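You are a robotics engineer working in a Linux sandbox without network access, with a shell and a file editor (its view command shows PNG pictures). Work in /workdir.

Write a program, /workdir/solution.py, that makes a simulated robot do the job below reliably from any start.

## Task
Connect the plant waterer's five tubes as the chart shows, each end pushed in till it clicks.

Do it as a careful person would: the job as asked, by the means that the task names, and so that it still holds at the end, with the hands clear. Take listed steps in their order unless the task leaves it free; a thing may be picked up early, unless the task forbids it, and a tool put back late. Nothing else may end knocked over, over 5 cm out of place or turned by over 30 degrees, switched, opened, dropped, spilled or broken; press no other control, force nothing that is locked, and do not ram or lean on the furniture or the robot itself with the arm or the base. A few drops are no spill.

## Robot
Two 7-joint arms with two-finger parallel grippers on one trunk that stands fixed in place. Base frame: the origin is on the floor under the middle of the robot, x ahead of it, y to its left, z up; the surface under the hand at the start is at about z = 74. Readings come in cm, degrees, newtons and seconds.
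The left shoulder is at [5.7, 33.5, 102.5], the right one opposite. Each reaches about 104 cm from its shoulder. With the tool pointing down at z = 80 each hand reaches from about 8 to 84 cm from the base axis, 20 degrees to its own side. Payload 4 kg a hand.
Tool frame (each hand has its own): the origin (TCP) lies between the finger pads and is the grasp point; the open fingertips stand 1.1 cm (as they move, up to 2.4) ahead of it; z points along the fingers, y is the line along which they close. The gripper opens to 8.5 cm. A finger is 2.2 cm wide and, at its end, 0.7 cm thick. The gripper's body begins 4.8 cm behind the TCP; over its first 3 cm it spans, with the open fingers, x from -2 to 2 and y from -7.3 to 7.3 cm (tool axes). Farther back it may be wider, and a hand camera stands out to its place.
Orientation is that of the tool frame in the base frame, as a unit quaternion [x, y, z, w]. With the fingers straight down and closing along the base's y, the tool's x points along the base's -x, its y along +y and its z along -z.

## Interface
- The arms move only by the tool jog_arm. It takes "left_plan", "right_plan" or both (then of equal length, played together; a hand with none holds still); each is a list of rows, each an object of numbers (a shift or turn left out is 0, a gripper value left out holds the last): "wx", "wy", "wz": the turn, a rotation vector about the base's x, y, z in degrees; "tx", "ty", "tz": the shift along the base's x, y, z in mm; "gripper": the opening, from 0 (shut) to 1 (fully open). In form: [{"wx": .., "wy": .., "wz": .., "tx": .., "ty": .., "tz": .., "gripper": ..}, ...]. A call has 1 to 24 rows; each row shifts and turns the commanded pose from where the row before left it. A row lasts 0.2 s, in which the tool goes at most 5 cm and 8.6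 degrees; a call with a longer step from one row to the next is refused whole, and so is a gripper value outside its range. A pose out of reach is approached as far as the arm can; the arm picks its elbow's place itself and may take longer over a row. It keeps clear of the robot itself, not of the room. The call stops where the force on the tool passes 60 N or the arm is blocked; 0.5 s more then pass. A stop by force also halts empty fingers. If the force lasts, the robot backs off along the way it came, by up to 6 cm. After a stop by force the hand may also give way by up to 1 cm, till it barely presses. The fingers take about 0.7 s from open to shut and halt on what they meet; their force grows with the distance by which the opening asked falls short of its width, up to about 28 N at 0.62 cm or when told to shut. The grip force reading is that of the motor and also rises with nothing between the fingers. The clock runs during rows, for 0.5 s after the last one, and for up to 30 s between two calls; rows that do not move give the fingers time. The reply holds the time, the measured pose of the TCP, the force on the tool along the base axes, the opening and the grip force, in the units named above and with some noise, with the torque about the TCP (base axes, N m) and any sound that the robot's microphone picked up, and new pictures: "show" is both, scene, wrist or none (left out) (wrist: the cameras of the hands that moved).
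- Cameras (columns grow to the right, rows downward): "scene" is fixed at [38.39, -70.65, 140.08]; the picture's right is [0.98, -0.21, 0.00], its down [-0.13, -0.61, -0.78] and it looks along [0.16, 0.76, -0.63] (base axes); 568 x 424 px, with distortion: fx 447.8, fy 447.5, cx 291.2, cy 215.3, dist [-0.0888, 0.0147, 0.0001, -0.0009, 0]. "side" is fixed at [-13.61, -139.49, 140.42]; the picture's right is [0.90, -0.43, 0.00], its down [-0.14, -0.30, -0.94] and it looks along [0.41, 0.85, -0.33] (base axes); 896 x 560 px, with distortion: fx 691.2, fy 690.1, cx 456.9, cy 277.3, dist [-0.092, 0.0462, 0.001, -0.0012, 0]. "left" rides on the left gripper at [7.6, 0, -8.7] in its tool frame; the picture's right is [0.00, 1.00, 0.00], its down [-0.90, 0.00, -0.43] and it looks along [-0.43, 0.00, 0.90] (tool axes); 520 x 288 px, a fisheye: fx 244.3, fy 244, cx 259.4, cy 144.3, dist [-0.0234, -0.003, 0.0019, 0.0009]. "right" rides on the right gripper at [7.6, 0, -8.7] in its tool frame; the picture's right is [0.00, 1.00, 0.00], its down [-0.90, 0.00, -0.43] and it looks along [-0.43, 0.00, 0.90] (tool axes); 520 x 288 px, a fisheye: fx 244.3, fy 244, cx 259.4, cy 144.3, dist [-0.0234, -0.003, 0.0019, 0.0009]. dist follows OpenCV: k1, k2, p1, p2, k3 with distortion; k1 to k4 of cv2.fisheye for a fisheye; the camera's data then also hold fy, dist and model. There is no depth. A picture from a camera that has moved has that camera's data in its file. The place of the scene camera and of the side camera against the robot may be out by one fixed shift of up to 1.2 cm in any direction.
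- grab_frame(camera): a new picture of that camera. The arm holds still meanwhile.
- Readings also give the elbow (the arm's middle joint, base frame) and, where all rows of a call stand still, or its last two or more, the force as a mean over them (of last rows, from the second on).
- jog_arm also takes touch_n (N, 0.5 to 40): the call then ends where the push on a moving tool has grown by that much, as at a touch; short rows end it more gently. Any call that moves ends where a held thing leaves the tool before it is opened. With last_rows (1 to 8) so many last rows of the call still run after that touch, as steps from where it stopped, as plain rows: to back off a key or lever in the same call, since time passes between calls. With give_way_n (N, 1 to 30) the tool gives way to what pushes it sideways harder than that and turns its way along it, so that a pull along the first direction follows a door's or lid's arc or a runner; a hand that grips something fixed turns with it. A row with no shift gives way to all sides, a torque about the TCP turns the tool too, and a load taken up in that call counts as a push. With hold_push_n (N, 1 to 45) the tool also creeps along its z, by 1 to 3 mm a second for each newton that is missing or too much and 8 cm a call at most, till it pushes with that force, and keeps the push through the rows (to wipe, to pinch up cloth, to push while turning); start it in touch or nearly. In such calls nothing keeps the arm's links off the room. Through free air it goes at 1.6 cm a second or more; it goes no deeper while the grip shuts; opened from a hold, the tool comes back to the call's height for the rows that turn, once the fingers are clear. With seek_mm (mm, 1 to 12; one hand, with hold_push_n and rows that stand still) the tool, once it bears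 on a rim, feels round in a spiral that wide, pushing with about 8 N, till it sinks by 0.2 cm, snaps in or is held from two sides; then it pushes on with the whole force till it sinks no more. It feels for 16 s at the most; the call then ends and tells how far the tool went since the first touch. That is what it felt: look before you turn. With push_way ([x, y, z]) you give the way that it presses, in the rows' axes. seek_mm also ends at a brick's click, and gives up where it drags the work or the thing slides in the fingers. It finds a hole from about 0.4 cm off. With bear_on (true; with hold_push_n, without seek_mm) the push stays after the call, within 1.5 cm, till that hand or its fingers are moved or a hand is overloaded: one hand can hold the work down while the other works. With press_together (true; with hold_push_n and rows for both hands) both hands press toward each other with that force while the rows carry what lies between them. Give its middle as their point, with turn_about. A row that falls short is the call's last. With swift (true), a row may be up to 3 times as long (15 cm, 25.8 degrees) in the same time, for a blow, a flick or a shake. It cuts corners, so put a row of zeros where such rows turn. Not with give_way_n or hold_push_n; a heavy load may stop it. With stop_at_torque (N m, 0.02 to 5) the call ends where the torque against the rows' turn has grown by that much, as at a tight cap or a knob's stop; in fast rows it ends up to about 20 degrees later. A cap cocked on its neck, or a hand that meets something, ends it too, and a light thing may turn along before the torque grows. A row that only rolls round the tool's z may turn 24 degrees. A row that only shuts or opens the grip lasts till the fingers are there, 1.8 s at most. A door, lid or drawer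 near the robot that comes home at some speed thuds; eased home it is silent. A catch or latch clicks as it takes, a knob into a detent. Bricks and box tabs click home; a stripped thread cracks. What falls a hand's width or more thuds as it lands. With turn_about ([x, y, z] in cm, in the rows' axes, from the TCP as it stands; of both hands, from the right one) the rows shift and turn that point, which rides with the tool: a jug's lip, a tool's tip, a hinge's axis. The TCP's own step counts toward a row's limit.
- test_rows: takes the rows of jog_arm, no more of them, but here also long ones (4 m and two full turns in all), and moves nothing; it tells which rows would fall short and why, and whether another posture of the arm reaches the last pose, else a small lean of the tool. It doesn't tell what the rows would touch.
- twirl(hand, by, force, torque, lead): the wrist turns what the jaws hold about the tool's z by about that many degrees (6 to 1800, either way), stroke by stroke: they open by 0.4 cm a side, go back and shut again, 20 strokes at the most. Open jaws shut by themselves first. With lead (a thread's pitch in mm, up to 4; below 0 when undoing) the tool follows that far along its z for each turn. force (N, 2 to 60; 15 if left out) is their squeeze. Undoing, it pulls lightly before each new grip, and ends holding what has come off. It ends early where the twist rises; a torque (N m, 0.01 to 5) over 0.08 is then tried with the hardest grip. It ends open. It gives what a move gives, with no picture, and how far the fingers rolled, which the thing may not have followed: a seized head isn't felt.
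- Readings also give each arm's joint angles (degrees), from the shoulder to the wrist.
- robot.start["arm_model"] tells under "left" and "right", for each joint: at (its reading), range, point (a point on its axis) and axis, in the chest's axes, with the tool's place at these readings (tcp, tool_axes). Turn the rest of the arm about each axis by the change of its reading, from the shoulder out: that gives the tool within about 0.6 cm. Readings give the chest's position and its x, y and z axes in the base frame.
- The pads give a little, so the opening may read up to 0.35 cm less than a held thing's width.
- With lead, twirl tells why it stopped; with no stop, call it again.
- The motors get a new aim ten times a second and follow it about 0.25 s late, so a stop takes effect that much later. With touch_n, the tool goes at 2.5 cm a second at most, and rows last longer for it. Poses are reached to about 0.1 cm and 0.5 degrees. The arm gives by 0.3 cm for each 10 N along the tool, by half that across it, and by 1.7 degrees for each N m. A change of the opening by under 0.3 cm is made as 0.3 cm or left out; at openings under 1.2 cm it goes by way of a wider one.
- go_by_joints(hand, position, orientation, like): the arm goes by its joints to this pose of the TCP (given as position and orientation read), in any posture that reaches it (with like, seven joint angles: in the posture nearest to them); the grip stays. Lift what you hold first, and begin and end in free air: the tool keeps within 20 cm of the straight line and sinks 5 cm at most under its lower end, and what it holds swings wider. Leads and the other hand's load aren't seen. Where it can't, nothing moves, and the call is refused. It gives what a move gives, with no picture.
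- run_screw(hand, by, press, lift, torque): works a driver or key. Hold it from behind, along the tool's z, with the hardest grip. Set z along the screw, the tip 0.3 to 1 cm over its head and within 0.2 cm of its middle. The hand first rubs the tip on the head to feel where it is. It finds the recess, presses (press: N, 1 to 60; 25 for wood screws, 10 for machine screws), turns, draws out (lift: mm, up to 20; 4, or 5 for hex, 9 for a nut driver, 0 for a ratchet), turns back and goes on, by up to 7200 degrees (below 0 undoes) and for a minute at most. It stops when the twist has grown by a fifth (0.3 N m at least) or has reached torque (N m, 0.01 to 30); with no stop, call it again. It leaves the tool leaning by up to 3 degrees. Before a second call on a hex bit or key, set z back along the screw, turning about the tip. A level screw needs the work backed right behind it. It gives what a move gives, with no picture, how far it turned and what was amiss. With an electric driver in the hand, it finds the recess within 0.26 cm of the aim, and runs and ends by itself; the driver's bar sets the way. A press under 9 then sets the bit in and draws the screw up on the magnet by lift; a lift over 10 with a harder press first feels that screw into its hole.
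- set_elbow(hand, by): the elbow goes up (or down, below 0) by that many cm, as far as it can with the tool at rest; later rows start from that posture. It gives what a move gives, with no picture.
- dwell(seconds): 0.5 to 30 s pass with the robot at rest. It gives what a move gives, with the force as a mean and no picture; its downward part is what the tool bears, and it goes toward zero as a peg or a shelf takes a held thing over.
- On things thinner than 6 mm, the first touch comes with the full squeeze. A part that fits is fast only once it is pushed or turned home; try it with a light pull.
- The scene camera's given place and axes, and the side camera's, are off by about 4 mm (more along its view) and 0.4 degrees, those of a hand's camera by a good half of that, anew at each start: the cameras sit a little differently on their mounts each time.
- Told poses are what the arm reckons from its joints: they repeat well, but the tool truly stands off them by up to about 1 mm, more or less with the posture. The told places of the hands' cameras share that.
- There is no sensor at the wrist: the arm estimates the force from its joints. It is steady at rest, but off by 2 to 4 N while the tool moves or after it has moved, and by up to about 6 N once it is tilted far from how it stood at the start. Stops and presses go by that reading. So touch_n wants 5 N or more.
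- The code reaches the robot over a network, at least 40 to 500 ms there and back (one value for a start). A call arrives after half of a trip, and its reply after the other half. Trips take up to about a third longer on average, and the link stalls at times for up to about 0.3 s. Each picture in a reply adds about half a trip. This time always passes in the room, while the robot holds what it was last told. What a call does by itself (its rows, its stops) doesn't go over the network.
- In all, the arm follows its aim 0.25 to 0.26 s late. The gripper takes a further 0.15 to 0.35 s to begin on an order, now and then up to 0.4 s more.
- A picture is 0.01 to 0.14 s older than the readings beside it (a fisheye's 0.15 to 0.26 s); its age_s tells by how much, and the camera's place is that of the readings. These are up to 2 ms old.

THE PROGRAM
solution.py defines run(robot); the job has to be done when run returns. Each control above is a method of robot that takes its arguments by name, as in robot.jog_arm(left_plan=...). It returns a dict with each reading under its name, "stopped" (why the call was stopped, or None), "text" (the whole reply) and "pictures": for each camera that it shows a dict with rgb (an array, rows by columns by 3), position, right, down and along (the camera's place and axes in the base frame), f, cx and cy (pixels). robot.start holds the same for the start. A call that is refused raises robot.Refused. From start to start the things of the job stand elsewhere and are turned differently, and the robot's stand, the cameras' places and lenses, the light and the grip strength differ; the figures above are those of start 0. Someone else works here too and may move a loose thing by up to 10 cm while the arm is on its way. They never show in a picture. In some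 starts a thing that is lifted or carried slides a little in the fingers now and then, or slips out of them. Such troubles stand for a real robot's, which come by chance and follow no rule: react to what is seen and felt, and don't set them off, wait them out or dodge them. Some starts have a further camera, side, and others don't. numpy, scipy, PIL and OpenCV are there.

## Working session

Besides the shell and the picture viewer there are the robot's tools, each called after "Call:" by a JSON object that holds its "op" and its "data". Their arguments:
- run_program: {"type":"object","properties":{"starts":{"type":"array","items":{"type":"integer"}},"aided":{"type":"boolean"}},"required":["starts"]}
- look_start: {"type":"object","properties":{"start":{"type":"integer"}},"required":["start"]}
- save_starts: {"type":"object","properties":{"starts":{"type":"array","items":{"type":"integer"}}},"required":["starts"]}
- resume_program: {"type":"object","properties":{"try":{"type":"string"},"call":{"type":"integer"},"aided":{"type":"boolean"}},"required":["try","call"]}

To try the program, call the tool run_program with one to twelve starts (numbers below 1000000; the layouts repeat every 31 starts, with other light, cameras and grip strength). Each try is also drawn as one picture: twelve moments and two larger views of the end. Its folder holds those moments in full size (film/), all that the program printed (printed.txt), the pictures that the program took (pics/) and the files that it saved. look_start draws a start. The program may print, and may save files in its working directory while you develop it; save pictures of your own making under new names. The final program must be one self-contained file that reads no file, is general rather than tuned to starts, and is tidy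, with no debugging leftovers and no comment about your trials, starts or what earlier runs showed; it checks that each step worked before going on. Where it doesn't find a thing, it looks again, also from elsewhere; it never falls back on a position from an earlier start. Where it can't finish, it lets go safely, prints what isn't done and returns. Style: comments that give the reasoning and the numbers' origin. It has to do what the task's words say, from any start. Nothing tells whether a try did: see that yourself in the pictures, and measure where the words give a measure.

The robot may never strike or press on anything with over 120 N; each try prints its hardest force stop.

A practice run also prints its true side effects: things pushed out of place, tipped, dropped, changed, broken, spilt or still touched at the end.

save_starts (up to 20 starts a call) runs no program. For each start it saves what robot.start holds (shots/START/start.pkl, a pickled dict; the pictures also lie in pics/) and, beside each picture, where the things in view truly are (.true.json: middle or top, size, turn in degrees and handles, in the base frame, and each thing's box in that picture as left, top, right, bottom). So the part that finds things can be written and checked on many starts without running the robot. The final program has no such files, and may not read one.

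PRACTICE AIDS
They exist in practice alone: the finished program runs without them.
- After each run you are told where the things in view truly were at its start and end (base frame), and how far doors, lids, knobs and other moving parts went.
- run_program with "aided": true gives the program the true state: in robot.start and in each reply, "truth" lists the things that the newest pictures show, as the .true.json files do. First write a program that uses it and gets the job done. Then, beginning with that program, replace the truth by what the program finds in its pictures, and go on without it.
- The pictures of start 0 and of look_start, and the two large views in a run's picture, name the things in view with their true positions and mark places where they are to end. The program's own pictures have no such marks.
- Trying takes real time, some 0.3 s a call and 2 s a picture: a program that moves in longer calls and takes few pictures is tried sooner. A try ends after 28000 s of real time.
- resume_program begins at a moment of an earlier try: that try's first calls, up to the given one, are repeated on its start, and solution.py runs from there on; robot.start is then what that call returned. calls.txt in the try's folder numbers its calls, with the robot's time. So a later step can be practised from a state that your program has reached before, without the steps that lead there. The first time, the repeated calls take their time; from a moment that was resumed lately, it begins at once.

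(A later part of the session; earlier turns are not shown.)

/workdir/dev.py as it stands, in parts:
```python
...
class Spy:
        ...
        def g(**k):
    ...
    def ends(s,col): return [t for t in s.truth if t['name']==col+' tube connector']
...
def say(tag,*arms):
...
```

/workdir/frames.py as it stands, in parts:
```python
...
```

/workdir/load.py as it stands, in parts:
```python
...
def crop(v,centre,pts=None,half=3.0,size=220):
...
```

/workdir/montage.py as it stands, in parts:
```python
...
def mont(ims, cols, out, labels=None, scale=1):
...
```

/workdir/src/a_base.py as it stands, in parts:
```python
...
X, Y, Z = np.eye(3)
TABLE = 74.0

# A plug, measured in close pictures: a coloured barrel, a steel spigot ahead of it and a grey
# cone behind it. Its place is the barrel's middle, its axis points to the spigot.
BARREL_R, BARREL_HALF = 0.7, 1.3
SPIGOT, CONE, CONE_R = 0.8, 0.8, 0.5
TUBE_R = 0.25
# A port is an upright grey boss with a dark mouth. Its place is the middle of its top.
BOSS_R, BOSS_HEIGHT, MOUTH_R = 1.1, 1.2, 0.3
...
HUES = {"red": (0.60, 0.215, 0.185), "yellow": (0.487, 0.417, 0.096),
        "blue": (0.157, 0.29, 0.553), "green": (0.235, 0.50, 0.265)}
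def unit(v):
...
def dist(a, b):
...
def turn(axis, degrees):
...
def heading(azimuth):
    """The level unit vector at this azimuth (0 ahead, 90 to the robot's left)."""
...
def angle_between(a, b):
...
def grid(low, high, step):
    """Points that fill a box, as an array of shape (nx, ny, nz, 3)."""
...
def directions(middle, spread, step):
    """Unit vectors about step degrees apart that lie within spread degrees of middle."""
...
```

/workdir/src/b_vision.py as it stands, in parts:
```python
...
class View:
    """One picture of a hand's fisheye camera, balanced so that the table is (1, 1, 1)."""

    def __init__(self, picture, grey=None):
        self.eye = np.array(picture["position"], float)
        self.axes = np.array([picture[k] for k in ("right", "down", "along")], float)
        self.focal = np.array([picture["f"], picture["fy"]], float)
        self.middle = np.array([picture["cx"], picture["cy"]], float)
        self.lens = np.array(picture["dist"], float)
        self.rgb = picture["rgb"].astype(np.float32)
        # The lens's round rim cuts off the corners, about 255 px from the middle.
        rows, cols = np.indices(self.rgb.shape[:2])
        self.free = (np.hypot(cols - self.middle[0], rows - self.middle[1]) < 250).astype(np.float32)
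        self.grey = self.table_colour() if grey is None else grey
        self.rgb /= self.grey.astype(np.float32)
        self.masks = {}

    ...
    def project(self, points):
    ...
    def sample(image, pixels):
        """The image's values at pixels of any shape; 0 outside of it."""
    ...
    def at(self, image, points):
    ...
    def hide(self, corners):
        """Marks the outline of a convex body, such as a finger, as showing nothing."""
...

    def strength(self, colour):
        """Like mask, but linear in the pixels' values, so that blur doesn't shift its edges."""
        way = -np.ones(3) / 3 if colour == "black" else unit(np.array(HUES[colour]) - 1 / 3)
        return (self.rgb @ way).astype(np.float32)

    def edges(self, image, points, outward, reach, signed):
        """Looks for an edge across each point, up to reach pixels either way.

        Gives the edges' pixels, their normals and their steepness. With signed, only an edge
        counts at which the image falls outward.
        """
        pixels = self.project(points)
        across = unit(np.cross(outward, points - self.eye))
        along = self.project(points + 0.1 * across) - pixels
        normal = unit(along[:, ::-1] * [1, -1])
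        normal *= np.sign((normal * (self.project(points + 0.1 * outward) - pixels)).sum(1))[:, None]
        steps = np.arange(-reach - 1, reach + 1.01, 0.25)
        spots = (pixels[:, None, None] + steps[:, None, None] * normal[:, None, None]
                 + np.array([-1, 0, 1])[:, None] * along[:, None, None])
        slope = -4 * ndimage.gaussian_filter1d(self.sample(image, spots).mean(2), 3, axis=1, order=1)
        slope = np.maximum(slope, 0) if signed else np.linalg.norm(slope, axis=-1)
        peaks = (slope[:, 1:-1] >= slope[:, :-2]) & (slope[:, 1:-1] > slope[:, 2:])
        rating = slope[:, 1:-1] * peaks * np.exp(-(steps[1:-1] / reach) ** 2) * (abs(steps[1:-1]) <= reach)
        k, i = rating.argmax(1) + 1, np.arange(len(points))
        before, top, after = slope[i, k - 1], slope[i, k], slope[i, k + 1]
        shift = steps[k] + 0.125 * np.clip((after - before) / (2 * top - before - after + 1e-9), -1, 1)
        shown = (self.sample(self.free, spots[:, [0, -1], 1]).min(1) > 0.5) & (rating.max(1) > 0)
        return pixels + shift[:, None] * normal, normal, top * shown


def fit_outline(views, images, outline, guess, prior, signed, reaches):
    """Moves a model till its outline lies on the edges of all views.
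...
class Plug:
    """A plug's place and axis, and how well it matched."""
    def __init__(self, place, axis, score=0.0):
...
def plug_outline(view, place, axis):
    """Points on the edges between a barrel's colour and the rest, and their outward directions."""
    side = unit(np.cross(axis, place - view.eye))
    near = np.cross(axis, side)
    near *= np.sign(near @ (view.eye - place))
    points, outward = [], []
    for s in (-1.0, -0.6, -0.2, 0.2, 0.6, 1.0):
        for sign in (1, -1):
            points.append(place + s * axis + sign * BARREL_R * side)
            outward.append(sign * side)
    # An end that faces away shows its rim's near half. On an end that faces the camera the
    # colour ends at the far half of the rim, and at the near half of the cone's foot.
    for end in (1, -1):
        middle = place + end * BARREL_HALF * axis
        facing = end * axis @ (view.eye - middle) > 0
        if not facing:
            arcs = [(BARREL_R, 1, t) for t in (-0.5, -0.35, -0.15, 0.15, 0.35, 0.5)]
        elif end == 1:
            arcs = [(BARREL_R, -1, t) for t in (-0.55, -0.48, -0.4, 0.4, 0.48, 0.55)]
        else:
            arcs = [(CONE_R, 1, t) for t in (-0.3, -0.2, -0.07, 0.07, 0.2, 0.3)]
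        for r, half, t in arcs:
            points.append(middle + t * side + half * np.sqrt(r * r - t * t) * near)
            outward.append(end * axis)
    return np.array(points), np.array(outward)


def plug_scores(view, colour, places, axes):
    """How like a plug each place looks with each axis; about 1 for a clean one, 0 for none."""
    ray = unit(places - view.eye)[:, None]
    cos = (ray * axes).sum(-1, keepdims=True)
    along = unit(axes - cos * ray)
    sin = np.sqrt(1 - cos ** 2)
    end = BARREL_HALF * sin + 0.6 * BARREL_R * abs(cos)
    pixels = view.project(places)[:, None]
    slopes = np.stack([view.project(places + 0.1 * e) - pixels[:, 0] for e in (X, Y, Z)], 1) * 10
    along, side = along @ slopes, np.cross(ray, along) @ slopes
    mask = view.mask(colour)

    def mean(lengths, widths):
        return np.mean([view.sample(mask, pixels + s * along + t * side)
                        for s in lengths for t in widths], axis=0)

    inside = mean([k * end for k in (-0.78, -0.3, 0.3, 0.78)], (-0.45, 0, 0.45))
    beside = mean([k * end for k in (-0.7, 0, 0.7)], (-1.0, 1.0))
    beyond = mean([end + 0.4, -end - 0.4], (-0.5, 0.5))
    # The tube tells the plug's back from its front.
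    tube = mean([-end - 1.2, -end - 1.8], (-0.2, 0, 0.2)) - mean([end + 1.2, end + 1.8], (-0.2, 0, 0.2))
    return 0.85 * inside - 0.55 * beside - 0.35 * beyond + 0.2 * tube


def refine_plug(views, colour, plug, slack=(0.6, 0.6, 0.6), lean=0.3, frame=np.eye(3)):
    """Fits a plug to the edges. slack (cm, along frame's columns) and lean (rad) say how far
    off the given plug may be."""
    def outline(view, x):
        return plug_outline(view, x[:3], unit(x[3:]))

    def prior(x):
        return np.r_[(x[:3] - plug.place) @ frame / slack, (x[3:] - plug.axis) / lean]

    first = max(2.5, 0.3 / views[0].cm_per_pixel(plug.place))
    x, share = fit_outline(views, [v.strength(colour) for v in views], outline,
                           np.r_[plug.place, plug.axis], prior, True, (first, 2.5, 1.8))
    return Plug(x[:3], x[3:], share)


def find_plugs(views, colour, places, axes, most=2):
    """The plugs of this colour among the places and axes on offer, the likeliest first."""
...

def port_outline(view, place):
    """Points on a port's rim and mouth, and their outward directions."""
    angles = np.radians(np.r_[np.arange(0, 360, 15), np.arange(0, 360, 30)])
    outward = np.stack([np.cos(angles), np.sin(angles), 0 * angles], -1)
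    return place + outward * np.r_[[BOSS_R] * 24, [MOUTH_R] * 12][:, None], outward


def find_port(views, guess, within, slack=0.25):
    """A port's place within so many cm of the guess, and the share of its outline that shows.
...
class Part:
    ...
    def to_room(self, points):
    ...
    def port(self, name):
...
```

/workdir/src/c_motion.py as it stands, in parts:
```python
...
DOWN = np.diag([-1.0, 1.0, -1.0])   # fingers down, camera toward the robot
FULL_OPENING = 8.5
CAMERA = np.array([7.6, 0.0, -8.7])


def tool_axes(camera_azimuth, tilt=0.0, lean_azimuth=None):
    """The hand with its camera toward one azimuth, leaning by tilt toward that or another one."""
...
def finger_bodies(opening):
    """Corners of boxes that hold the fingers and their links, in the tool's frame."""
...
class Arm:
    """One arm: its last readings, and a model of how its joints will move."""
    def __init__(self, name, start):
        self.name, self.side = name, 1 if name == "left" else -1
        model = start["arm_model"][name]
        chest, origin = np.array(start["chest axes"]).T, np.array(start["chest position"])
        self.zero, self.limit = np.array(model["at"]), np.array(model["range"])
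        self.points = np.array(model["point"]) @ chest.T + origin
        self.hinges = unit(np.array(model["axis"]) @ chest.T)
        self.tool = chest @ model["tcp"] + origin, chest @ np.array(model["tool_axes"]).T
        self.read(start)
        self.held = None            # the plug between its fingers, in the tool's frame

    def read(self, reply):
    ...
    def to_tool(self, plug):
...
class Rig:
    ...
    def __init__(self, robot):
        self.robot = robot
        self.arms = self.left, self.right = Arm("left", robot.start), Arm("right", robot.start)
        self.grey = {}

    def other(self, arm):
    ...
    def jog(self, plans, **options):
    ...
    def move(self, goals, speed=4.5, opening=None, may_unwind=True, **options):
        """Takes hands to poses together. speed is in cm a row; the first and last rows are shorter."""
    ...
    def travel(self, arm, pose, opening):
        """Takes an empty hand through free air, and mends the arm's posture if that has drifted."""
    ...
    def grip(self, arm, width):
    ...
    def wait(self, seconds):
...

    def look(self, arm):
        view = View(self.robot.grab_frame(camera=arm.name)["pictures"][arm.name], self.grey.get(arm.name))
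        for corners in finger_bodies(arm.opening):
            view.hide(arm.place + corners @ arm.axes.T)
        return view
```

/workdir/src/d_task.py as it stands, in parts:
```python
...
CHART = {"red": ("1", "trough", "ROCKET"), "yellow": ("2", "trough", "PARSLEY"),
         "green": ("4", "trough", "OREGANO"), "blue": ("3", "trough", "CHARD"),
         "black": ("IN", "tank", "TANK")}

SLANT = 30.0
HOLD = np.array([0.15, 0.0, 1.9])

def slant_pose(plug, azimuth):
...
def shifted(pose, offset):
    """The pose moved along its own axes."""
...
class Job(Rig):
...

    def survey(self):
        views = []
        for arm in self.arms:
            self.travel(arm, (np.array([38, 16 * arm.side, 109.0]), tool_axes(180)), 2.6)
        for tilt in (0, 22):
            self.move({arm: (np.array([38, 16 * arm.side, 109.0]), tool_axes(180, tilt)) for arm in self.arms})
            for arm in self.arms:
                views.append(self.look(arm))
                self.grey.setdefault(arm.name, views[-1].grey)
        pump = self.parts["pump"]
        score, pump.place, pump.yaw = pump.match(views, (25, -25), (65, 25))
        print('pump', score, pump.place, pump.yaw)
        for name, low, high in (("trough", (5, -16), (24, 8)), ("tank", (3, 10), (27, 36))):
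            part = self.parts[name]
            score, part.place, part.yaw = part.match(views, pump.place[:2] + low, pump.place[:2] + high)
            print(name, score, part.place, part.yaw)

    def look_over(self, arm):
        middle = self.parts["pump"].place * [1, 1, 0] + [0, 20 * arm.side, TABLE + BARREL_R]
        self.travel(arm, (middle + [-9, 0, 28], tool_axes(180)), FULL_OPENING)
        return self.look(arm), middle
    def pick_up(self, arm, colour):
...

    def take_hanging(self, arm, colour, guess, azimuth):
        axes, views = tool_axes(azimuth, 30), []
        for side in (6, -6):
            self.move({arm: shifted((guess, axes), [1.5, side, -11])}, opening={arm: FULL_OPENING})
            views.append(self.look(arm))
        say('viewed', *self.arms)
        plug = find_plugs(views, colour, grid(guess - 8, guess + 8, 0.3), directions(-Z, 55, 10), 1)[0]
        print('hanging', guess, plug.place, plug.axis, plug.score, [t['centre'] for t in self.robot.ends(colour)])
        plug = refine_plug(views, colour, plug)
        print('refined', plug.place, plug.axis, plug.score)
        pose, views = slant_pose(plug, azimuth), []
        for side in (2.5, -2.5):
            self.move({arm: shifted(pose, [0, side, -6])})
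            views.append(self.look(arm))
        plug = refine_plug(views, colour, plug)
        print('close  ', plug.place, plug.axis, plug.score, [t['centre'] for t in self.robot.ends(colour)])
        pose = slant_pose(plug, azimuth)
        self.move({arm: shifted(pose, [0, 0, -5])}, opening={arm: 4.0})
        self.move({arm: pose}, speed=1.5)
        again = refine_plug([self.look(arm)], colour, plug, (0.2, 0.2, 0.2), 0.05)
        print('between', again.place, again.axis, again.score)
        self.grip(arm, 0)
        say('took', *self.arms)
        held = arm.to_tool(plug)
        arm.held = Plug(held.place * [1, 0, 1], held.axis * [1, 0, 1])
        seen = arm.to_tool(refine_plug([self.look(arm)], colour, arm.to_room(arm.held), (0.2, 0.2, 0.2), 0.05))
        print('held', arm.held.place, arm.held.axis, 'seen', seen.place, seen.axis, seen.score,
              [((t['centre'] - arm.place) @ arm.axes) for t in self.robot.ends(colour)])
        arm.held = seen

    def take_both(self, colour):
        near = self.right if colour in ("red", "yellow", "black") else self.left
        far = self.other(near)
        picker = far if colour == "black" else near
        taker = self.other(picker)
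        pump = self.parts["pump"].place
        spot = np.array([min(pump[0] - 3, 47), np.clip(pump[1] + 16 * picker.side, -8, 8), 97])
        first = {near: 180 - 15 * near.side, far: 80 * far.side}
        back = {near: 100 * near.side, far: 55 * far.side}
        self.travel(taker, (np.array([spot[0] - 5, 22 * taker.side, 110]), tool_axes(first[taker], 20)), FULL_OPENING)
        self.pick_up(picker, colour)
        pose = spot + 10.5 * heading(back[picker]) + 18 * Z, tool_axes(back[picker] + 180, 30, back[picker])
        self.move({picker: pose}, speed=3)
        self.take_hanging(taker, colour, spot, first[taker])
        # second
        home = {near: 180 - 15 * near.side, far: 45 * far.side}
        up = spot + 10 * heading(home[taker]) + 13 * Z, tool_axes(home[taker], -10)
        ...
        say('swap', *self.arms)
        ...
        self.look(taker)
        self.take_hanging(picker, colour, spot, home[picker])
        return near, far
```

View /workdir/tmp/a.png

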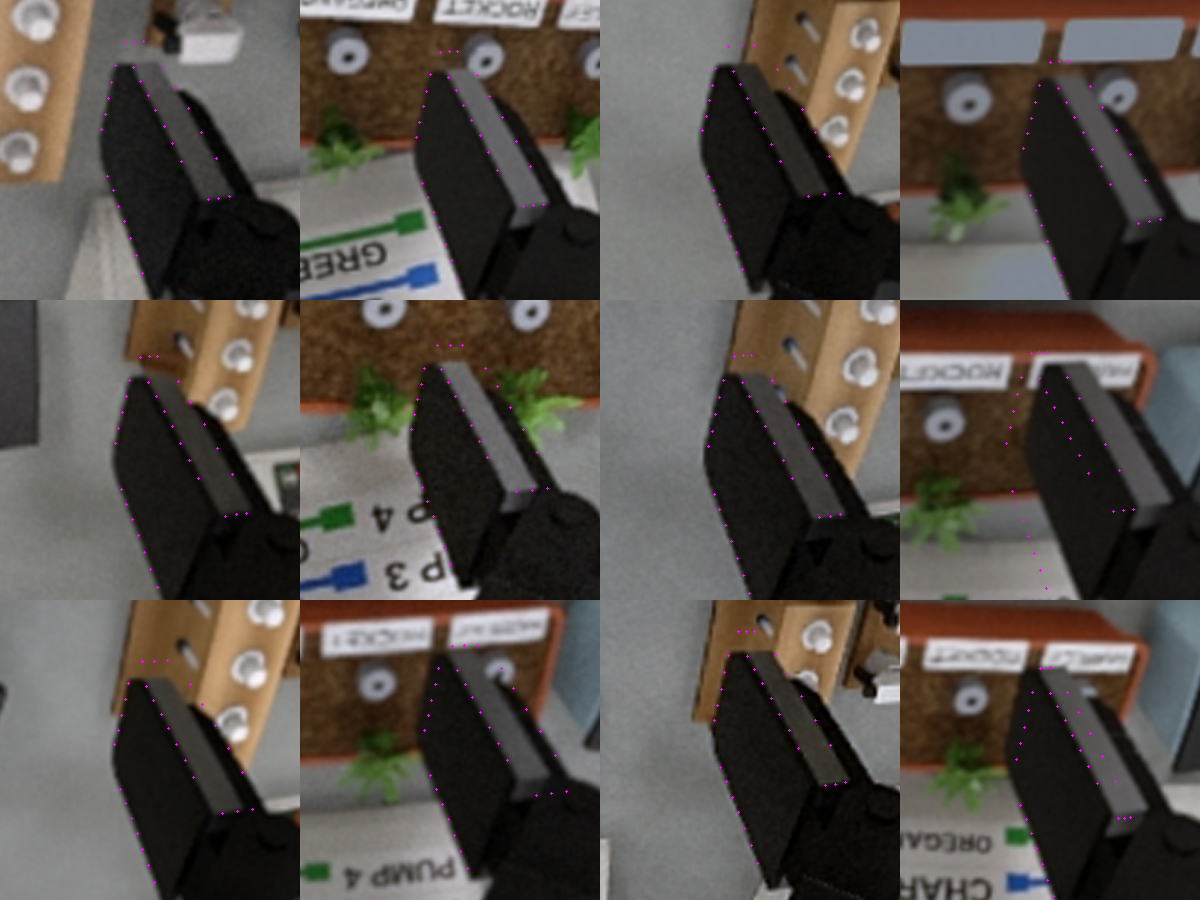

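```bash
cd /workdir && cat > t11.py <<'E'
from frames import *
np.set_printoptions(precision=3,suppress=True,linewidth=190)
def pad_outline(opening,tip=1.1,half=1.1,a=0.25,length=3.75):
    y=opening/2; E=[]
    for p,q,o,n in (([half,y,tip],[half,y+0.6,tip],Z,4),([half,y,tip],[-half,y,tip],-Y,6),([-half,y,tip],[-half,y,tip-length],-Y,8),
                  ([half,y+a,tip],[half,y+a,tip-length],Y,8),([half,y+a,tip-length],[half,y+.75,tip-length],Z,3)):
        for t in np.linspace(0.2,0.8,n):
            for s in(1,-1): E.append([(np.array(p)+t*(np.array(q)-p))*[1,s,1],unit(np.array(q,float)-p)*[1,s,1],o*[1,s,1]])
    E=np.array(E); n=unit(np.cross(E[:,1],E[:,0]-CAMERA)); 
    return E[:,0],n*np.sign((n*E[:,2]).sum(1))[:,None]
res=[]; ims=[]
for s in range(0,34):
  for cam in('left','right'):
    st=pickle.load(open(f'shots/{s}/start.pkl','rb')); a=Arm(cam,st); v=View(st['pictures'][cam])
    def outline(view,x):
        p,n=pad_outline(8.52,1.1,1.1+x[3],0.25+x[4],3.75+x[5])
        return a.place+(p-x[:3])@a.axes.T,n@a.axes.T
    im=-np.log(v.rgb.mean(-1)+0.15)
    G=grid([-.7]*3,[.7]*3,0.1).reshape(-1,3); p,n=outline(v,np.zeros(6)); P=p-(G@a.axes.T)[:,None]
    sc=np.clip(v.at(im,P-0.1*n)-v.at(im,P+0.1*n),-.3,.3).mean(1); x0=G[sc.argmax()]
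    x,sh=fit_outline([v],[im],outline,np.r_[x0,0,0,0],lambda x:x/[.4,.4,.4,.1,.1,.1],True,(3,2,1.5))
    res.append(np.r_[x,sh,x0])
    if len(ims)<12 and s%3==0: ims.append(crop(v,a.place+a.axes@[0,4.6,0],outline(v,x)[0],2.6,300))
res=np.array(res); g=res[:,6]>0.6; print(g.sum(),res[g].mean(0),'\n',res[g].std(0)); print(res[:14])
mont(ims,4,'tmp/a.png')
E
python3 t11.py
```

```text
67 [ 0.025  0.014  0.057 -0.124  0.032 -0.201  0.939  0.087  0.013  0.016] 
 [0.186 0.167 0.294 0.031 0.052 0.072 0.05  0.196 0.174 0.303]
[[ 0.     0.18  -0.17  -0.129  0.13  -0.246  0.983 -0.     0.2   -0.1  ]
 [ 0.127 -0.165 -0.079 -0.131  0.026 -0.246  0.948  0.2   -0.2   -0.1  ]
 [-0.059 -0.145  0.394 -0.137  0.037 -0.232  0.931 -0.    -0.2    0.4  ]
 [ 0.151 -0.21  -0.274 -0.16   0.017 -0.274  0.931  0.2   -0.2   -0.3  ]
 [-0.264 -0.     0.279 -0.129 -0.003 -0.257  0.81  -0.2   -0.     0.2  ]
 [-0.342  0.     0.411 -0.144  0.034 -0.232  0.948 -0.2   -0.     0.3  ]
 [ 0.227  0.    -0.428 -0.136  0.022 -0.221  0.983  0.3   -0.    -0.4  ]
 [-0.035 -0.142  0.424 -0.133  0.01  -0.235  0.879 -0.    -0.1    0.4  ]
 [-0.005  0.096  0.208 -0.143  0.037 -0.186  0.931  0.1    0.1    0.2  ]
 [-0.35  -0.158  0.794 -0.118 -0.008 -0.209  0.81  -0.3   -0.2    0.7  ]
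 [ 0.201 -0.067  0.256 -0.145  0.026 -0.25   0.983  0.3   -0.1    0.2  ]
 [ 0.042  0.169  0.345 -0.149  0.02  -0.238  0.966  0.1    0.2    0.3  ]
 [ 0.069 -0.072  0.153 -0.136  0.033 -0.224  0.948  0.1   -0.1    0.1  ]
 [ 0.262 -0.208 -0.506 -0.123  0.012 -0.241  0.897  0.4   -0.2   -0.6  ]]
```

View /workdir/tmp/a.png

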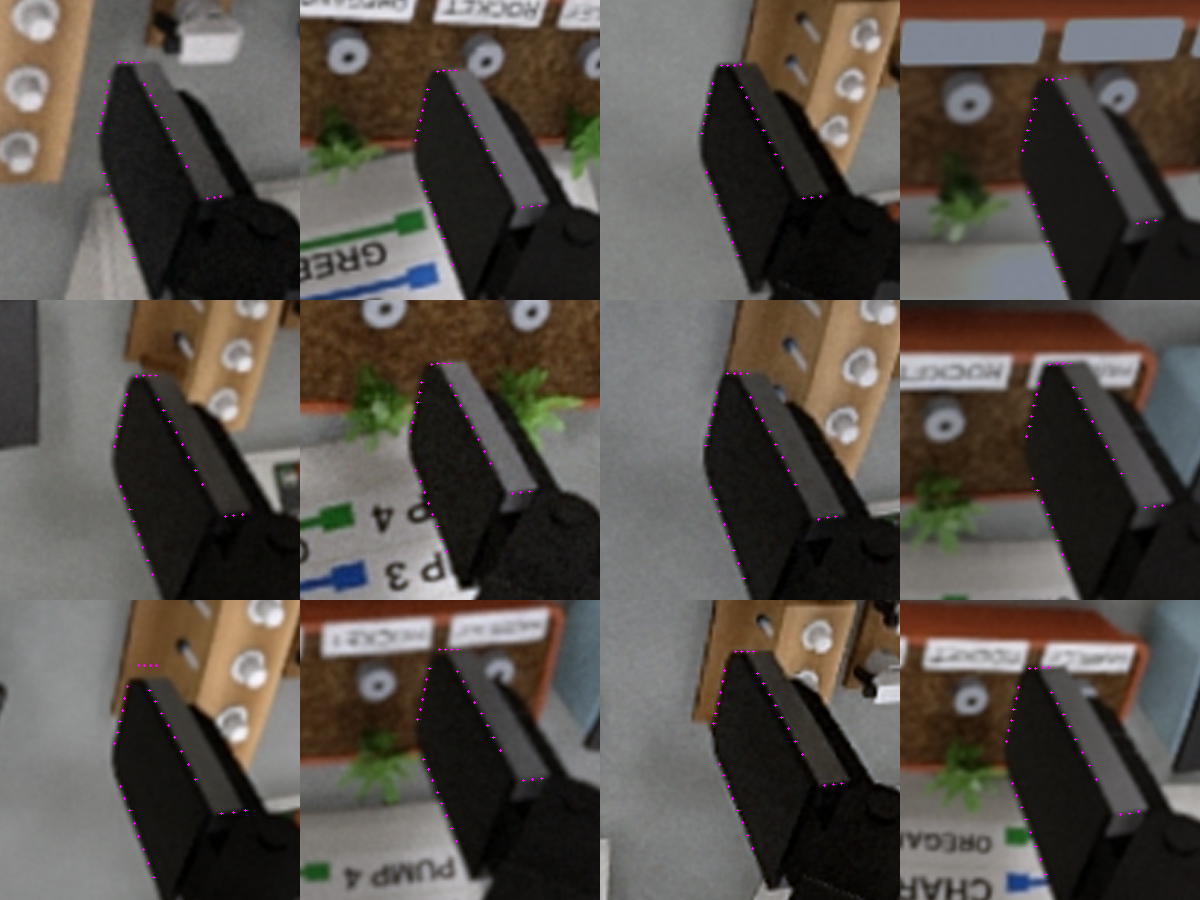

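```bash
cd /workdir && python3 - <<'E'
s=open('src/b_vision.py').read()
s=s.replace('''    def __init__(self, picture, grey=None):
        self.eye = np.array(picture["position"], float)
''','''    def __init__(self, picture, grey=None, shift=0.0):
        self.eye = np.array(picture["position"], float) + shift
''')
a=s.index('    def strength(self'); b=s.index('    def edges(self')
s=s[:a]+'''    def strength(self, colour):
        """Like mask, but linear in the pixels' values, so that blur doesn't shift its edges."""
        way = -np.ones(3) / 3 if colour == "black" else unit(np.array(HUES[colour]) - 1 / 3)
        return (self.rgb @ way).astype(np.float32)

    def contrast(self, colour):
        """Falls by 1 or more from a tube to what is behind it. For black that is a ratio of 1.6
        in brightness, which also tells it from the tank's dark lid."""
        if colour == "black":
            return -2.1 * np.log(cv2.GaussianBlur(self.rgb, (0, 0), 0.7).max(-1) + 0.05)
        return 1.4 * self.mask(colour)

'''+s[b:]
a=s.index('def plug_scores'); b=s.index('def refine_plug')
s=s[:a]+'''def plug_scores(view, colour, places, axes):
    """How like a plug each place looks with each axis; about 1 for a clean one, 0 for none."""
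    ray = unit(places - view.eye)[:, None]
    cos = (ray * axes).sum(-1, keepdims=True)
    along, sin = unit(axes - cos * ray), np.sqrt(1 - cos ** 2)
    # Where the barrel's colour ends in the picture, ahead and behind, and where the tube's begins.
    front = BARREL_HALF * sin + 0.8 * BARREL_R * abs(cos)
    back = -BARREL_HALF * sin + CONE_R * cos
    tube = -(BARREL_HALF + CONE) * sin - 0.3
    pixels = view.project(places)[:, None]
    slopes = np.stack([view.project(places + 0.1 * e) - pixels[:, 0] for e in (X, Y, Z)], 1) * 10
    along, side = along @ slopes, np.cross(ray, along) @ slopes
    mask, contrast = view.mask(colour), view.contrast(colour)

    def at(image, s, t):
        return view.sample(image, pixels + s * along + t * side)

    # Each pair is a spot on the plug or its tube and one just off it.
    pairs = [((k * sin, 0.45 * t), (k * sin, 0.98 * t)) for k in (-0.9, 0, 0.9) for t in (1, -1)]
    pairs += [((front - 0.35, 0.3 * t), (front + 0.35, 0.5 * t)) for t in (1, -1)]
    pairs += [((back + 0.35, 0.2 * t), (back - 0.35, 0.2 * t)) for t in (1, -1)]
    pairs += [((tube - k, 0), (tube - k, 0.6 * t)) for k in (0.1, 1.0) for t in (1, -1)]
    edges = np.mean([np.clip(at(contrast, *on) - at(contrast, *off), -1, 1) for on, off in pairs], axis=0)
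    inside = np.mean([at(mask, k * sin, 0) for k in (-0.5, 0.2, 0.9)], axis=0)
    return edges - 0.5 * (1 - inside)


'''+s[b:]
a=s.index('    for s in (-1.0, -0.6'); b=s.index('    # An end that faces away')
s=s[:a]+'''    flanks = [(s, BARREL_R) for s in (-1.0, -0.6, -0.2, 0.2, 0.6, 1.0)]
    # The tube leaves the cone straight, and the longer base makes the axis more exact.
    flanks += [(s, TUBE_R) for s in (-2.4, -2.8, -3.2, -3.6)]
    for s, r in flanks:
        for sign in (1, -1):
            points.append(place + s * axis + sign * r * side)
            outward.append(sign * side)
'''+s[b:]
s=s.replace("middle = place + end * BARREL_HALF * axis","middle = place + end * RIM * axis")
s=s.replace("def port_outline",'''def pad_outline():
    """Points on the edges of the fully open pads, in the tool's frame, and the way in which the
    picture gets lighter across them. Each pad is a grey plate with a dark facing; the sizes are
    means over many pictures."""
    y, tip, foot, half = FULL_OPENING / 2, 1.1, -2.43, 0.975
    edges = (([half, y, tip], [half, y + 0.6, tip], Z, 4), ([half, y, tip], [-half, y, tip], -Y, 6),
             ([-half, y, tip], [-half, y, foot], -Y, 8), ([half, y + 0.28, tip], [half, y + 0.28, foot], Y, 8),
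             ([half, y + 0.28, foot], [half, y + 0.75, foot], Z, 3))
    points, lighter = [], []
    for start, end, way, count in edges:
        for t in np.linspace(0.2, 0.8, count):
            point = start + t * np.subtract(end, start)
            across = unit(np.cross(np.subtract(end, start), point - CAMERA))
            for mirror in ([1, 1, 1], [1, -1, 1]):
                points.append(point * mirror)
                lighter.append(across * np.sign(across @ way) * mirror)
    return np.array(points), np.array(lighter)


def find_mount(views, poses):
    """How far a hand's camera sits off its told place, in the tool's frame, going by where the
    open pads appear. The error is often 3 mm, which is too much for a grip on a plug."""
    points, lighter = pad_outline()
    images = [-np.log(view.rgb.mean(-1) + 0.15) for view in views]
    poses = dict(zip(views, poses))

    def outline(view, shift):
        place, axes = poses[view]
        return place + (points - shift) @ axes.T, lighter @ axes.T

    shifts, scores = grid([-0.8] * 3, [0.8] * 3, 0.1).reshape(-1, 3), 0
    for view, image in zip(views, images):
        spots, ways = outline(view, shifts[:, None])
        steps = view.at(image, spots - 0.1 * ways) - view.at(image, spots + 0.1 * ways)
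        scores = scores + np.clip(steps, -0.3, 0.3).mean(1)
    return fit_outline(views, images, outline, shifts[scores.argmax()], lambda x: x / 0.3, True, (3, 2, 1.5))


def port_outline''')
open('src/b_vision.py','w').write(s)
s=open('src/c_motion.py').read()
s=s.replace("FULL_OPENING = 8.5\nCAMERA = np.array([7.6, 0.0, -8.7])\n","")
s=s.replace("        self.held = None  ","        self.grey = None            # the table's colour to its camera\n        self.mount = np.zeros(3)    # how far that camera sits off its told place\n        self.held = None  ")
s=s.replace("        self.grey = {}\n","")
s=s.replace('''        view = View(self.robot.grab_frame(camera=arm.name)["pictures"][arm.name], self.grey.get(arm.name))
''','''        view = self.bare_look(arm)
''')
s=s.replace('''    def look(self, arm):
''','''    def bare_look(self, arm):
        return View(self.robot.grab_frame(camera=arm.name)["pictures"][arm.name], arm.grey, arm.axes @ arm.mount)

    def look(self, arm):
''')
open('src/c_motion.py','w').write(s)
s=open('src/a_base.py').read()
s=s.replace("TABLE = 74.0\n","TABLE = 74.0\nFULL_OPENING = 8.5\nCAMERA = np.array([7.6, 0.0, -8.7])     # a hand's camera in its tool's frame\n")
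s=s.replace("TUBE_R = 0.25\n","RIM = 1.25      # the barrel's edges are rounded, so its rims show this far from its middle\nTUBE_R = 0.25\n")
open('src/a_base.py','w').write(s)
E
cat >> frames.py <<'E'
E
cat > replay.py <<'E'
from load import *
import load
np.set_printoptions(precision=2,suppress=True,linewidth=190)
def views_of(run,calib=True):
    log=pickle.load(open(f'runs/{run}/log.pkl','rb')); A={n:Arm(n,log[0][2]) for n in('left','right')}; raw=[]
    for i,(n,k,r) in enumerate(log):
        if 'left_position' in r:
            for a in A.values(): a.read(r)
        if n=='grab_frame': a=A[k['camera']]; raw.append((i,a.name,a.pose,a.opening,r))
    out=[]; G={}; M={}
    for c in A:
        own=[x for x in raw if x[1]==c]
        if not own: continue
        G[c]=View(own[0][4]['pictures'][c]).grey
        op=[x for x in own if x[3]>8.4][:3]
        M[c]=find_mount([View(x[4]['pictures'][c],G[c]) for x in op],[x[2] for x in op])[0] if op and calib else np.zeros(3)
    for i,c,pose,w,r in raw:
        v=View(r['pictures'][c],G[c],pose[1]@M[c])
        for b in finger_bodies(w): v.hide(pose[0]+b@pose[1].T)
        v.pose,v.truth,v.call,v.cam,v.opening=pose,r.get('truth',[]),i,c,w; out.append(v)
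    return out,M
def true_plug(v,col,near):
    E=[e for e in v.truth if e['name']==col+' tube connector']
    return min(E,key=lambda e:dist(e['centre'],near)) if E else None
E
cat > t12.py <<'E'
from replay import *
D={r:views_of(r) for r in('007_start0','007_start2','007_start6')}
for r,(V,M) in D.items(): print(r,M)
sets=[('007_start0','red',[((5,6),[47.82,-20.5,74.7],[1,-.1,0]),((9,10),[49.8,-10.2,96.4],[0,-.35,-.93]),((16,17),[47,-5.6,91.9],[.2,.2,-.93]),((18,19),[47,-5.6,91.9],[.2,.2,-.93])]),
 ('007_start2','green',[((5,6),[45.1,6.9,74.7],[1,.1,0]),((7,8),[37.2,8.6,95.8],[-.1,.3,-.93]),((9,10),[37.2,8.6,95.8],[-.1,.3,-.93]),((16,17),[44.3,7,92.2],[.25,-.18,-.95]),((18,19),[44.3,7,92.2],[.25,-.18,-.95])]),
 ('007_start6','black',[((5,6),[42.8,14.9,74.7],[1,-.12,0]),((7,8),[40.3,11.4,96.2],[.2,.2,-.9]),((16,17),[41.8,9.2,98.7],[-.2,0,-1])])]
for run,col,ss in sets:
    for idx,p,d in ss:
        V=[D[run][0][j] for j in idx]; e=true_plug(V[1],col,p); p=np.array(p); t0=time.time()
        f=find_plugs(V,col,grid(p-[6,6,3],p+[6,6,3],0.25),directions(d,35,9),2)
        print(run,idx,'found',[((x.place-p).round(1).tolist(),round(x.score,2)) for x in f],round(time.time()-t0,1))
        for rim in(1.2,1.25,1.3):
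            load.__dict__['RIM']=rim
            pl=refine_plug(V,col,f[0] if f else Plug(p,d)); print('    ',rim,pl.place-e['centre'],'tilt err',round(angle_between(pl.axis,-Z)-e['tilt'],1),round(pl.score,2))
E
python3 t12.py
```

```text
007_start0 {'left': array([-0.11,  0.18,  0.01]), 'right': array([ 0.13, -0.16, -0.03])}
007_start2 {'left': array([-0.23,  0.  ,  0.25]), 'right': array([-0.25, -0.15,  0.45])}
007_start6 {'left': array([ 0.06, -0.09,  0.13]), 'right': array([ 0.23, -0.2 , -0.51])}
007_start0 (5, 6) found [([0.8, 4.2, -0.5], 1.0), ([0.2, -0.2, -0.5], 1.0)] 0.1
     1.2 [ 0.37  4.38 -0.28] tilt err 2.0 1.0
     1.25 [ 0.39  4.39 -0.37] tilt err -1.7 1.0
     1.3 [ 0.4   4.41 -0.46] tilt err -5.2 1.0
007_start0 (9, 10) found [([0.0, -0.2, -0.2], 1.0), ([0.2, 1.2, 0.0], 0.83)] 0.1
     1.2 [0.1  0.1  0.02] tilt err -0.8 0.97
     1.25 [0.09 0.04 0.01] tilt err 1.4 0.97
     1.3 [ 0.08 -0.03 -0.01] tilt err 3.4 0.97
007_start0 (16, 17) found [([0.2, 0.0, -0.5], 0.82), ([-1.2, -0.2, 1.2], 0.55)] 0.1
     1.2 [ 0.06 -0.08 -0.11] tilt err -1.3 0.88
     1.25 [ 0.1  -0.05 -0.16] tilt err -0.7 0.94
     1.3 [ 0.14 -0.03 -0.2 ] tilt err -0.0 0.91
007_start0 (18, 19) found [([0.0, 0.0, 0.0], 1.0), ([1.5, 0.5, -0.5], 0.84)] 0.1
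     1.2 [-0.09 -0.04  0.  ] tilt err -0.7 0.97
     1.25 [-0.05 -0.03 -0.  ] tilt err 1.0 0.97
     1.3 [ 0.   -0.02 -0.01] tilt err 2.7 0.97
007_start2 (5, 6) found [([0.2, 0.0, -0.2], 1.0), ([-0.2, 4.5, -0.5], 1.0)] 0.1
     1.2 [-0.15 -0.05 -0.  ] tilt err 1.1 1.0
     1.25 [-0.14 -0.04 -0.1 ] tilt err -2.5 1.0
     1.3 [-0.13 -0.04 -0.18] tilt err -5.8 1.0
007_start2 (7, 8) found [([0.2, -0.2, 0.0], 0.93), ([-0.2, 1.2, -1.0], 0.64)] 0.1
     1.2 [ 0.11 -0.06 -0.1 ] tilt err 0.5 0.95
     1.25 [ 0.11 -0.03 -0.13] tilt err 1.0 0.92
     1.3 [ 0.1   0.   -0.15] tilt err 1.4 0.91
007_start2 (9, 10) found [([0.0, 0.2, -0.2], 1.0), ([-0.2, 1.8, -0.5], 0.84)] 0.1
     1.2 [ 0.1  -0.08 -0.06] tilt err -1.4 1.0
     1.25 [ 0.08 -0.02 -0.06] tilt err 1.1 0.98
     1.3 [ 0.07  0.05 -0.07] tilt err 3.4 0.98
007_start2 (16, 17) found [([0.0, 0.0, -0.2], 0.96)] 0.0
     1.2 [-0.08 -0.02 -0.06] tilt err 0.2 0.91
     1.25 [-0.07 -0.02 -0.06] tilt err 0.6 0.95
     1.3 [-0.05 -0.02 -0.05] tilt err 0.9 0.95
007_start2 (18, 19) found [([1.0, -0.2, -0.2], 1.0), ([-0.5, 0.0, 0.0], 0.88)] 0.1
     1.2 [ 0.15 -0.08 -0.07] tilt err -2.8 0.92
     1.25 [ 0.23 -0.11 -0.08] tilt err -0.6 0.92
     1.3 [ 0.29 -0.13 -0.09] tilt err 1.4 0.92
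007_start6 (5, 6) found [([0.0, -0.2, 0.2], 0.99), ([0.5, 4.2, -0.2], 0.98)] 0.1
     1.2 [-0.   -0.1  -0.03] tilt err 0.6 1.0
     1.25 [ 0.01 -0.11 -0.11] tilt err -2.9 1.0
     1.3 [ 0.01 -0.11 -0.17] tilt err -6.2 1.0
007_start6 (7, 8) found [([0.0, 0.0, -0.5], 0.92), ([2.5, 2.5, -2.5], 0.75)] 0.1
     1.2 [ 0.19  0.03 -0.24] tilt err -0.6 0.78
     1.25 [ 0.22  0.06 -0.28] tilt err 0.0 0.78
     1.3 [ 0.25  0.09 -0.31] tilt err 0.6 0.75
007_start6 (16, 17) found [([-0.5, 0.0, -0.5], 0.83), ([1.5, 3.2, 2.2], 0.74)] 0.1
     1.2 [0.17 0.21 0.09] tilt err -0.0 0.78
     1.25 [0.16 0.2  0.09] tilt err 1.0 0.8
     1.3 [0.15 0.19 0.07] tilt err 1.8 0.78
```

```bash
cd /workdir && sed -i 's/^RIM = 1.25 /RIM = 1.22 /' src/a_base.py && python3 - <<'E'
s=open('src/d_task.py').read()
s=s.replace("SLANT = 30.0","SLANT = 35.0").replace("[0.15, 0.0, 1.9]","[0.15, 0.0, 1.92]")
a=s.index('    def survey'); b=s.index('        pump = self.parts["pump"]\n        score')
s=s[:a]+'''    def survey(self):
        views = []
        for arm in self.arms:
            self.travel(arm, (np.array([38, 16 * arm.side, 109.0]), tool_axes(180)), FULL_OPENING)
        pads = {arm: [] for arm in self.arms}
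        for tilt in (0, 22):
            self.move({arm: (np.array([38, 16 * arm.side, 109.0]), tool_axes(180, tilt)) for arm in self.arms})
            for arm in self.arms:
                view = self.bare_look(arm)
                arm.grey = view.grey
                pads[arm].append((view, arm.pose))
        for arm in self.arms:
            arm.mount, share = find_mount(*zip(*pads[arm]))
            print('mount', arm.mount, share)
            for view, pose in pads[arm]:
                view.eye += pose[1] @ arm.mount
                for corners in finger_bodies(arm.opening):
                    view.hide(pose[0] + corners @ pose[1].T)
                views.append(view)
'''+s[b:]
a=s.index('    def take_hanging')
s=s[:a]+'''    def take_hanging(self, arm, colour, guess, azimuth):
        axes, views = tool_axes(azimuth, 35), []
        for side in (6, -6):
            self.move({arm: shifted((guess.place, axes), [0.5, side, -11])}, opening={arm: FULL_OPENING})
            if not views: self.wait(2)
            views.append(self.look(arm))
        say('viewed', *self.arms)
        plug = find_plugs(views, colour, grid(guess.place - [6, 6, 4], guess.place + [6, 6, 4], 0.25), directions(guess.axis, 35, 9), 1)[0]
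        print('hanging', guess.place, plug.place, plug.axis, plug.score, [t['centre'] for t in self.robot.ends(colour)])
        plug = refine_plug(views, colour, plug)
        print('refined', plug.place, plug.axis, plug.score)
        pose, views = slant_pose(plug, azimuth), []
        for side in (3, -3):
            self.move({arm: shifted(pose, [0, side, -6])})
            views.append(self.look(arm))
        plug = refine_plug(views, colour, plug)
        print('close  ', plug.place, plug.axis, plug.score, [t['centre'] for t in self.robot.ends(colour)])
        pose = slant_pose(plug, azimuth)
        self.move({arm: shifted(pose, [0, 0, -5])}, opening={arm: 4.0})
        self.move({arm: pose}, speed=1.5)
        again = refine_plug([self.look(arm)], colour, plug, (0.2, 0.2, 0.2), 0.05)
        print('between', again.place, again.axis, again.score)
        self.grip(arm, 0)
        say('took', *self.arms)
        held = arm.to_tool(plug)
        arm.held = Plug(held.place * [1, 0, 1], held.axis * [1, 0, 1])
        seen = arm.to_tool(refine_plug([self.look(arm)], colour, arm.to_room(arm.held), (0.2, 0.2, 0.2), 0.05))
        print('held', arm.held.place, arm.held.axis, 'seen', seen.place, seen.axis, seen.score,
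              [((t['centre'] - arm.place) @ arm.axes) for t in self.robot.ends(colour)])

    def take_both(self, colour):
        near = self.right if colour in ("red", "yellow", "black") else self.left
        far = self.other(near)
        picker = far if colour == "black" else near
        taker = self.other(picker)
        pump = self.parts["pump"].place
        spot = np.array([np.clip(pump[0] - 2, 44, 49), 0, 99])
        home = {near: 180, far: 85 * far.side}
        self.travel(taker, (np.array([spot[0] - 5, 22 * taker.side, 110]), tool_axes(home[taker], 20)), FULL_OPENING)
        self.pick_up(picker, colour)
        back = 100 * picker.side
        self.move({picker: (spot + 9.2 * heading(back) + 18.8 * Z, tool_axes(back + 180, 30, back))}, speed=3)
        self.take_hanging(taker, colour, Plug(spot, 0.33 * heading(back) - Z), home[taker])
        up = spot + 8 * heading(home[taker]) + 15 * Z, tool_axes(home[taker], -3)
        self.move({taker: up, picker: (spot + 8 * heading(back) + 4 * Z, picker.axes)}, speed=2, may_unwind=False)
        say('swap', *self.arms)
        self.grip(picker, FULL_OPENING)
        self.move({picker: shifted(picker.pose, [0, 0, -10])})
        self.take_hanging(picker, colour, Plug(spot, 0.3 * heading(home[taker]) - Z), home[picker])
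        return near, far

    def over_port(self, arm, port, azimuth, height):
        place, axes = slant_pose(Plug(port, -Z), azimuth)
        axes = turn(np.cross(axes @ arm.held.axis, -Z), angle_between(axes @ arm.held.axis, -Z)) @ axes
        return port + height * Z - axes @ arm.held.tip, axes
E
E=1; python3 - <<'E'
s=open('/workdir/src/d_task.py').read()
E
cat > e5.py <<'E'


np.set_printoptions(precision=2,suppress=True,linewidth=170)
def main(robot):
    job=Job(robot); job.choice=0; job.survey()
    colour={0:'red',1:'green',2:'black'}[int(round(robot.start['left_position'][0]*100))%3]
    print('COLOUR',colour)
    near,far=job.take_both(colour)
    p,part,q=CHART[colour]
    ports={near:job.parts['pump'].port(p),far:job.parts[part].port(q)}
    az={near:180+job.parts['pump'].yaw,far:85*far.side}
    job.move({a:job.over_port(a,ports[a]*[1,1,0]+92*Z,az[a],6) for a in ports},speed=2,may_unwind=False); say('over',near,far)
    V={a:[] for a in ports}
    for side in(2.5,-2.5):
        job.move({a:shifted(job.over_port(a,ports[a],az[a],3.5),[0,side,0]) for a in ports},speed=2,may_unwind=False)
        for a in ports: V[a].append(job.look(a))
    for a in ports:
        x,sh=find_port(V[a],ports[a],1.5); print('port',ports[a],x,sh); ports[a]=x
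    for _ in range(2): job.move({a:job.over_port(a,ports[a],az[a],0.3) for a in ports},speed=1,may_unwind=False)
    say('hover',near,far)
    for a in ports: job.look(a)
    for a in(far,near):
        job.wait(0.6); f0=a.force.copy()
        for k in range(40):
            r=job.jog({a:[{'tz':-1.0},{},{}]})
            print(a.name,k,a.to_room(a.held).tip-ports[a],a.force-f0,a.opening)
            if r['stopped'] or a.force[2]-f0[2]>35: break
        job.look(a)
        for k in range(30):
            r=job.jog({a:[{'tz':2.0},{},{}]})
            print(a.name,'up',k,a.to_room(a.held).tip-ports[a],a.force-f0,a.opening)
            if r['stopped'] or a.force[2]-f0[2]<-6 or k>10: break
        job.jog({a:[{'tz':-2.0},{},{}]})
        job.look(a)
    for a in(far,near):
        job.grip(a,3); job.move({a:shifted(a.pose,[0,0,-6])},speed=1.5); job.look(a); job.move({a:(a.place+15*Z,a.axes)}); job.look(a)
    print([t for t in robot.truth if t['name'].startswith(colour)])
    print('\n'*1+' '*2900)
E
sed -i 's/^        return near, far$/        return near, far/' src/d_task.py; grep -n "def over_port" src/d_task.py
```

```text
  File "<stdin>", line 25
    s=s[:a]+'''    def take_hanging(self, arm, colour, guess, azimuth):
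            ^
SyntaxError: unterminated triple-quoted string literal (detected at line 79)
```

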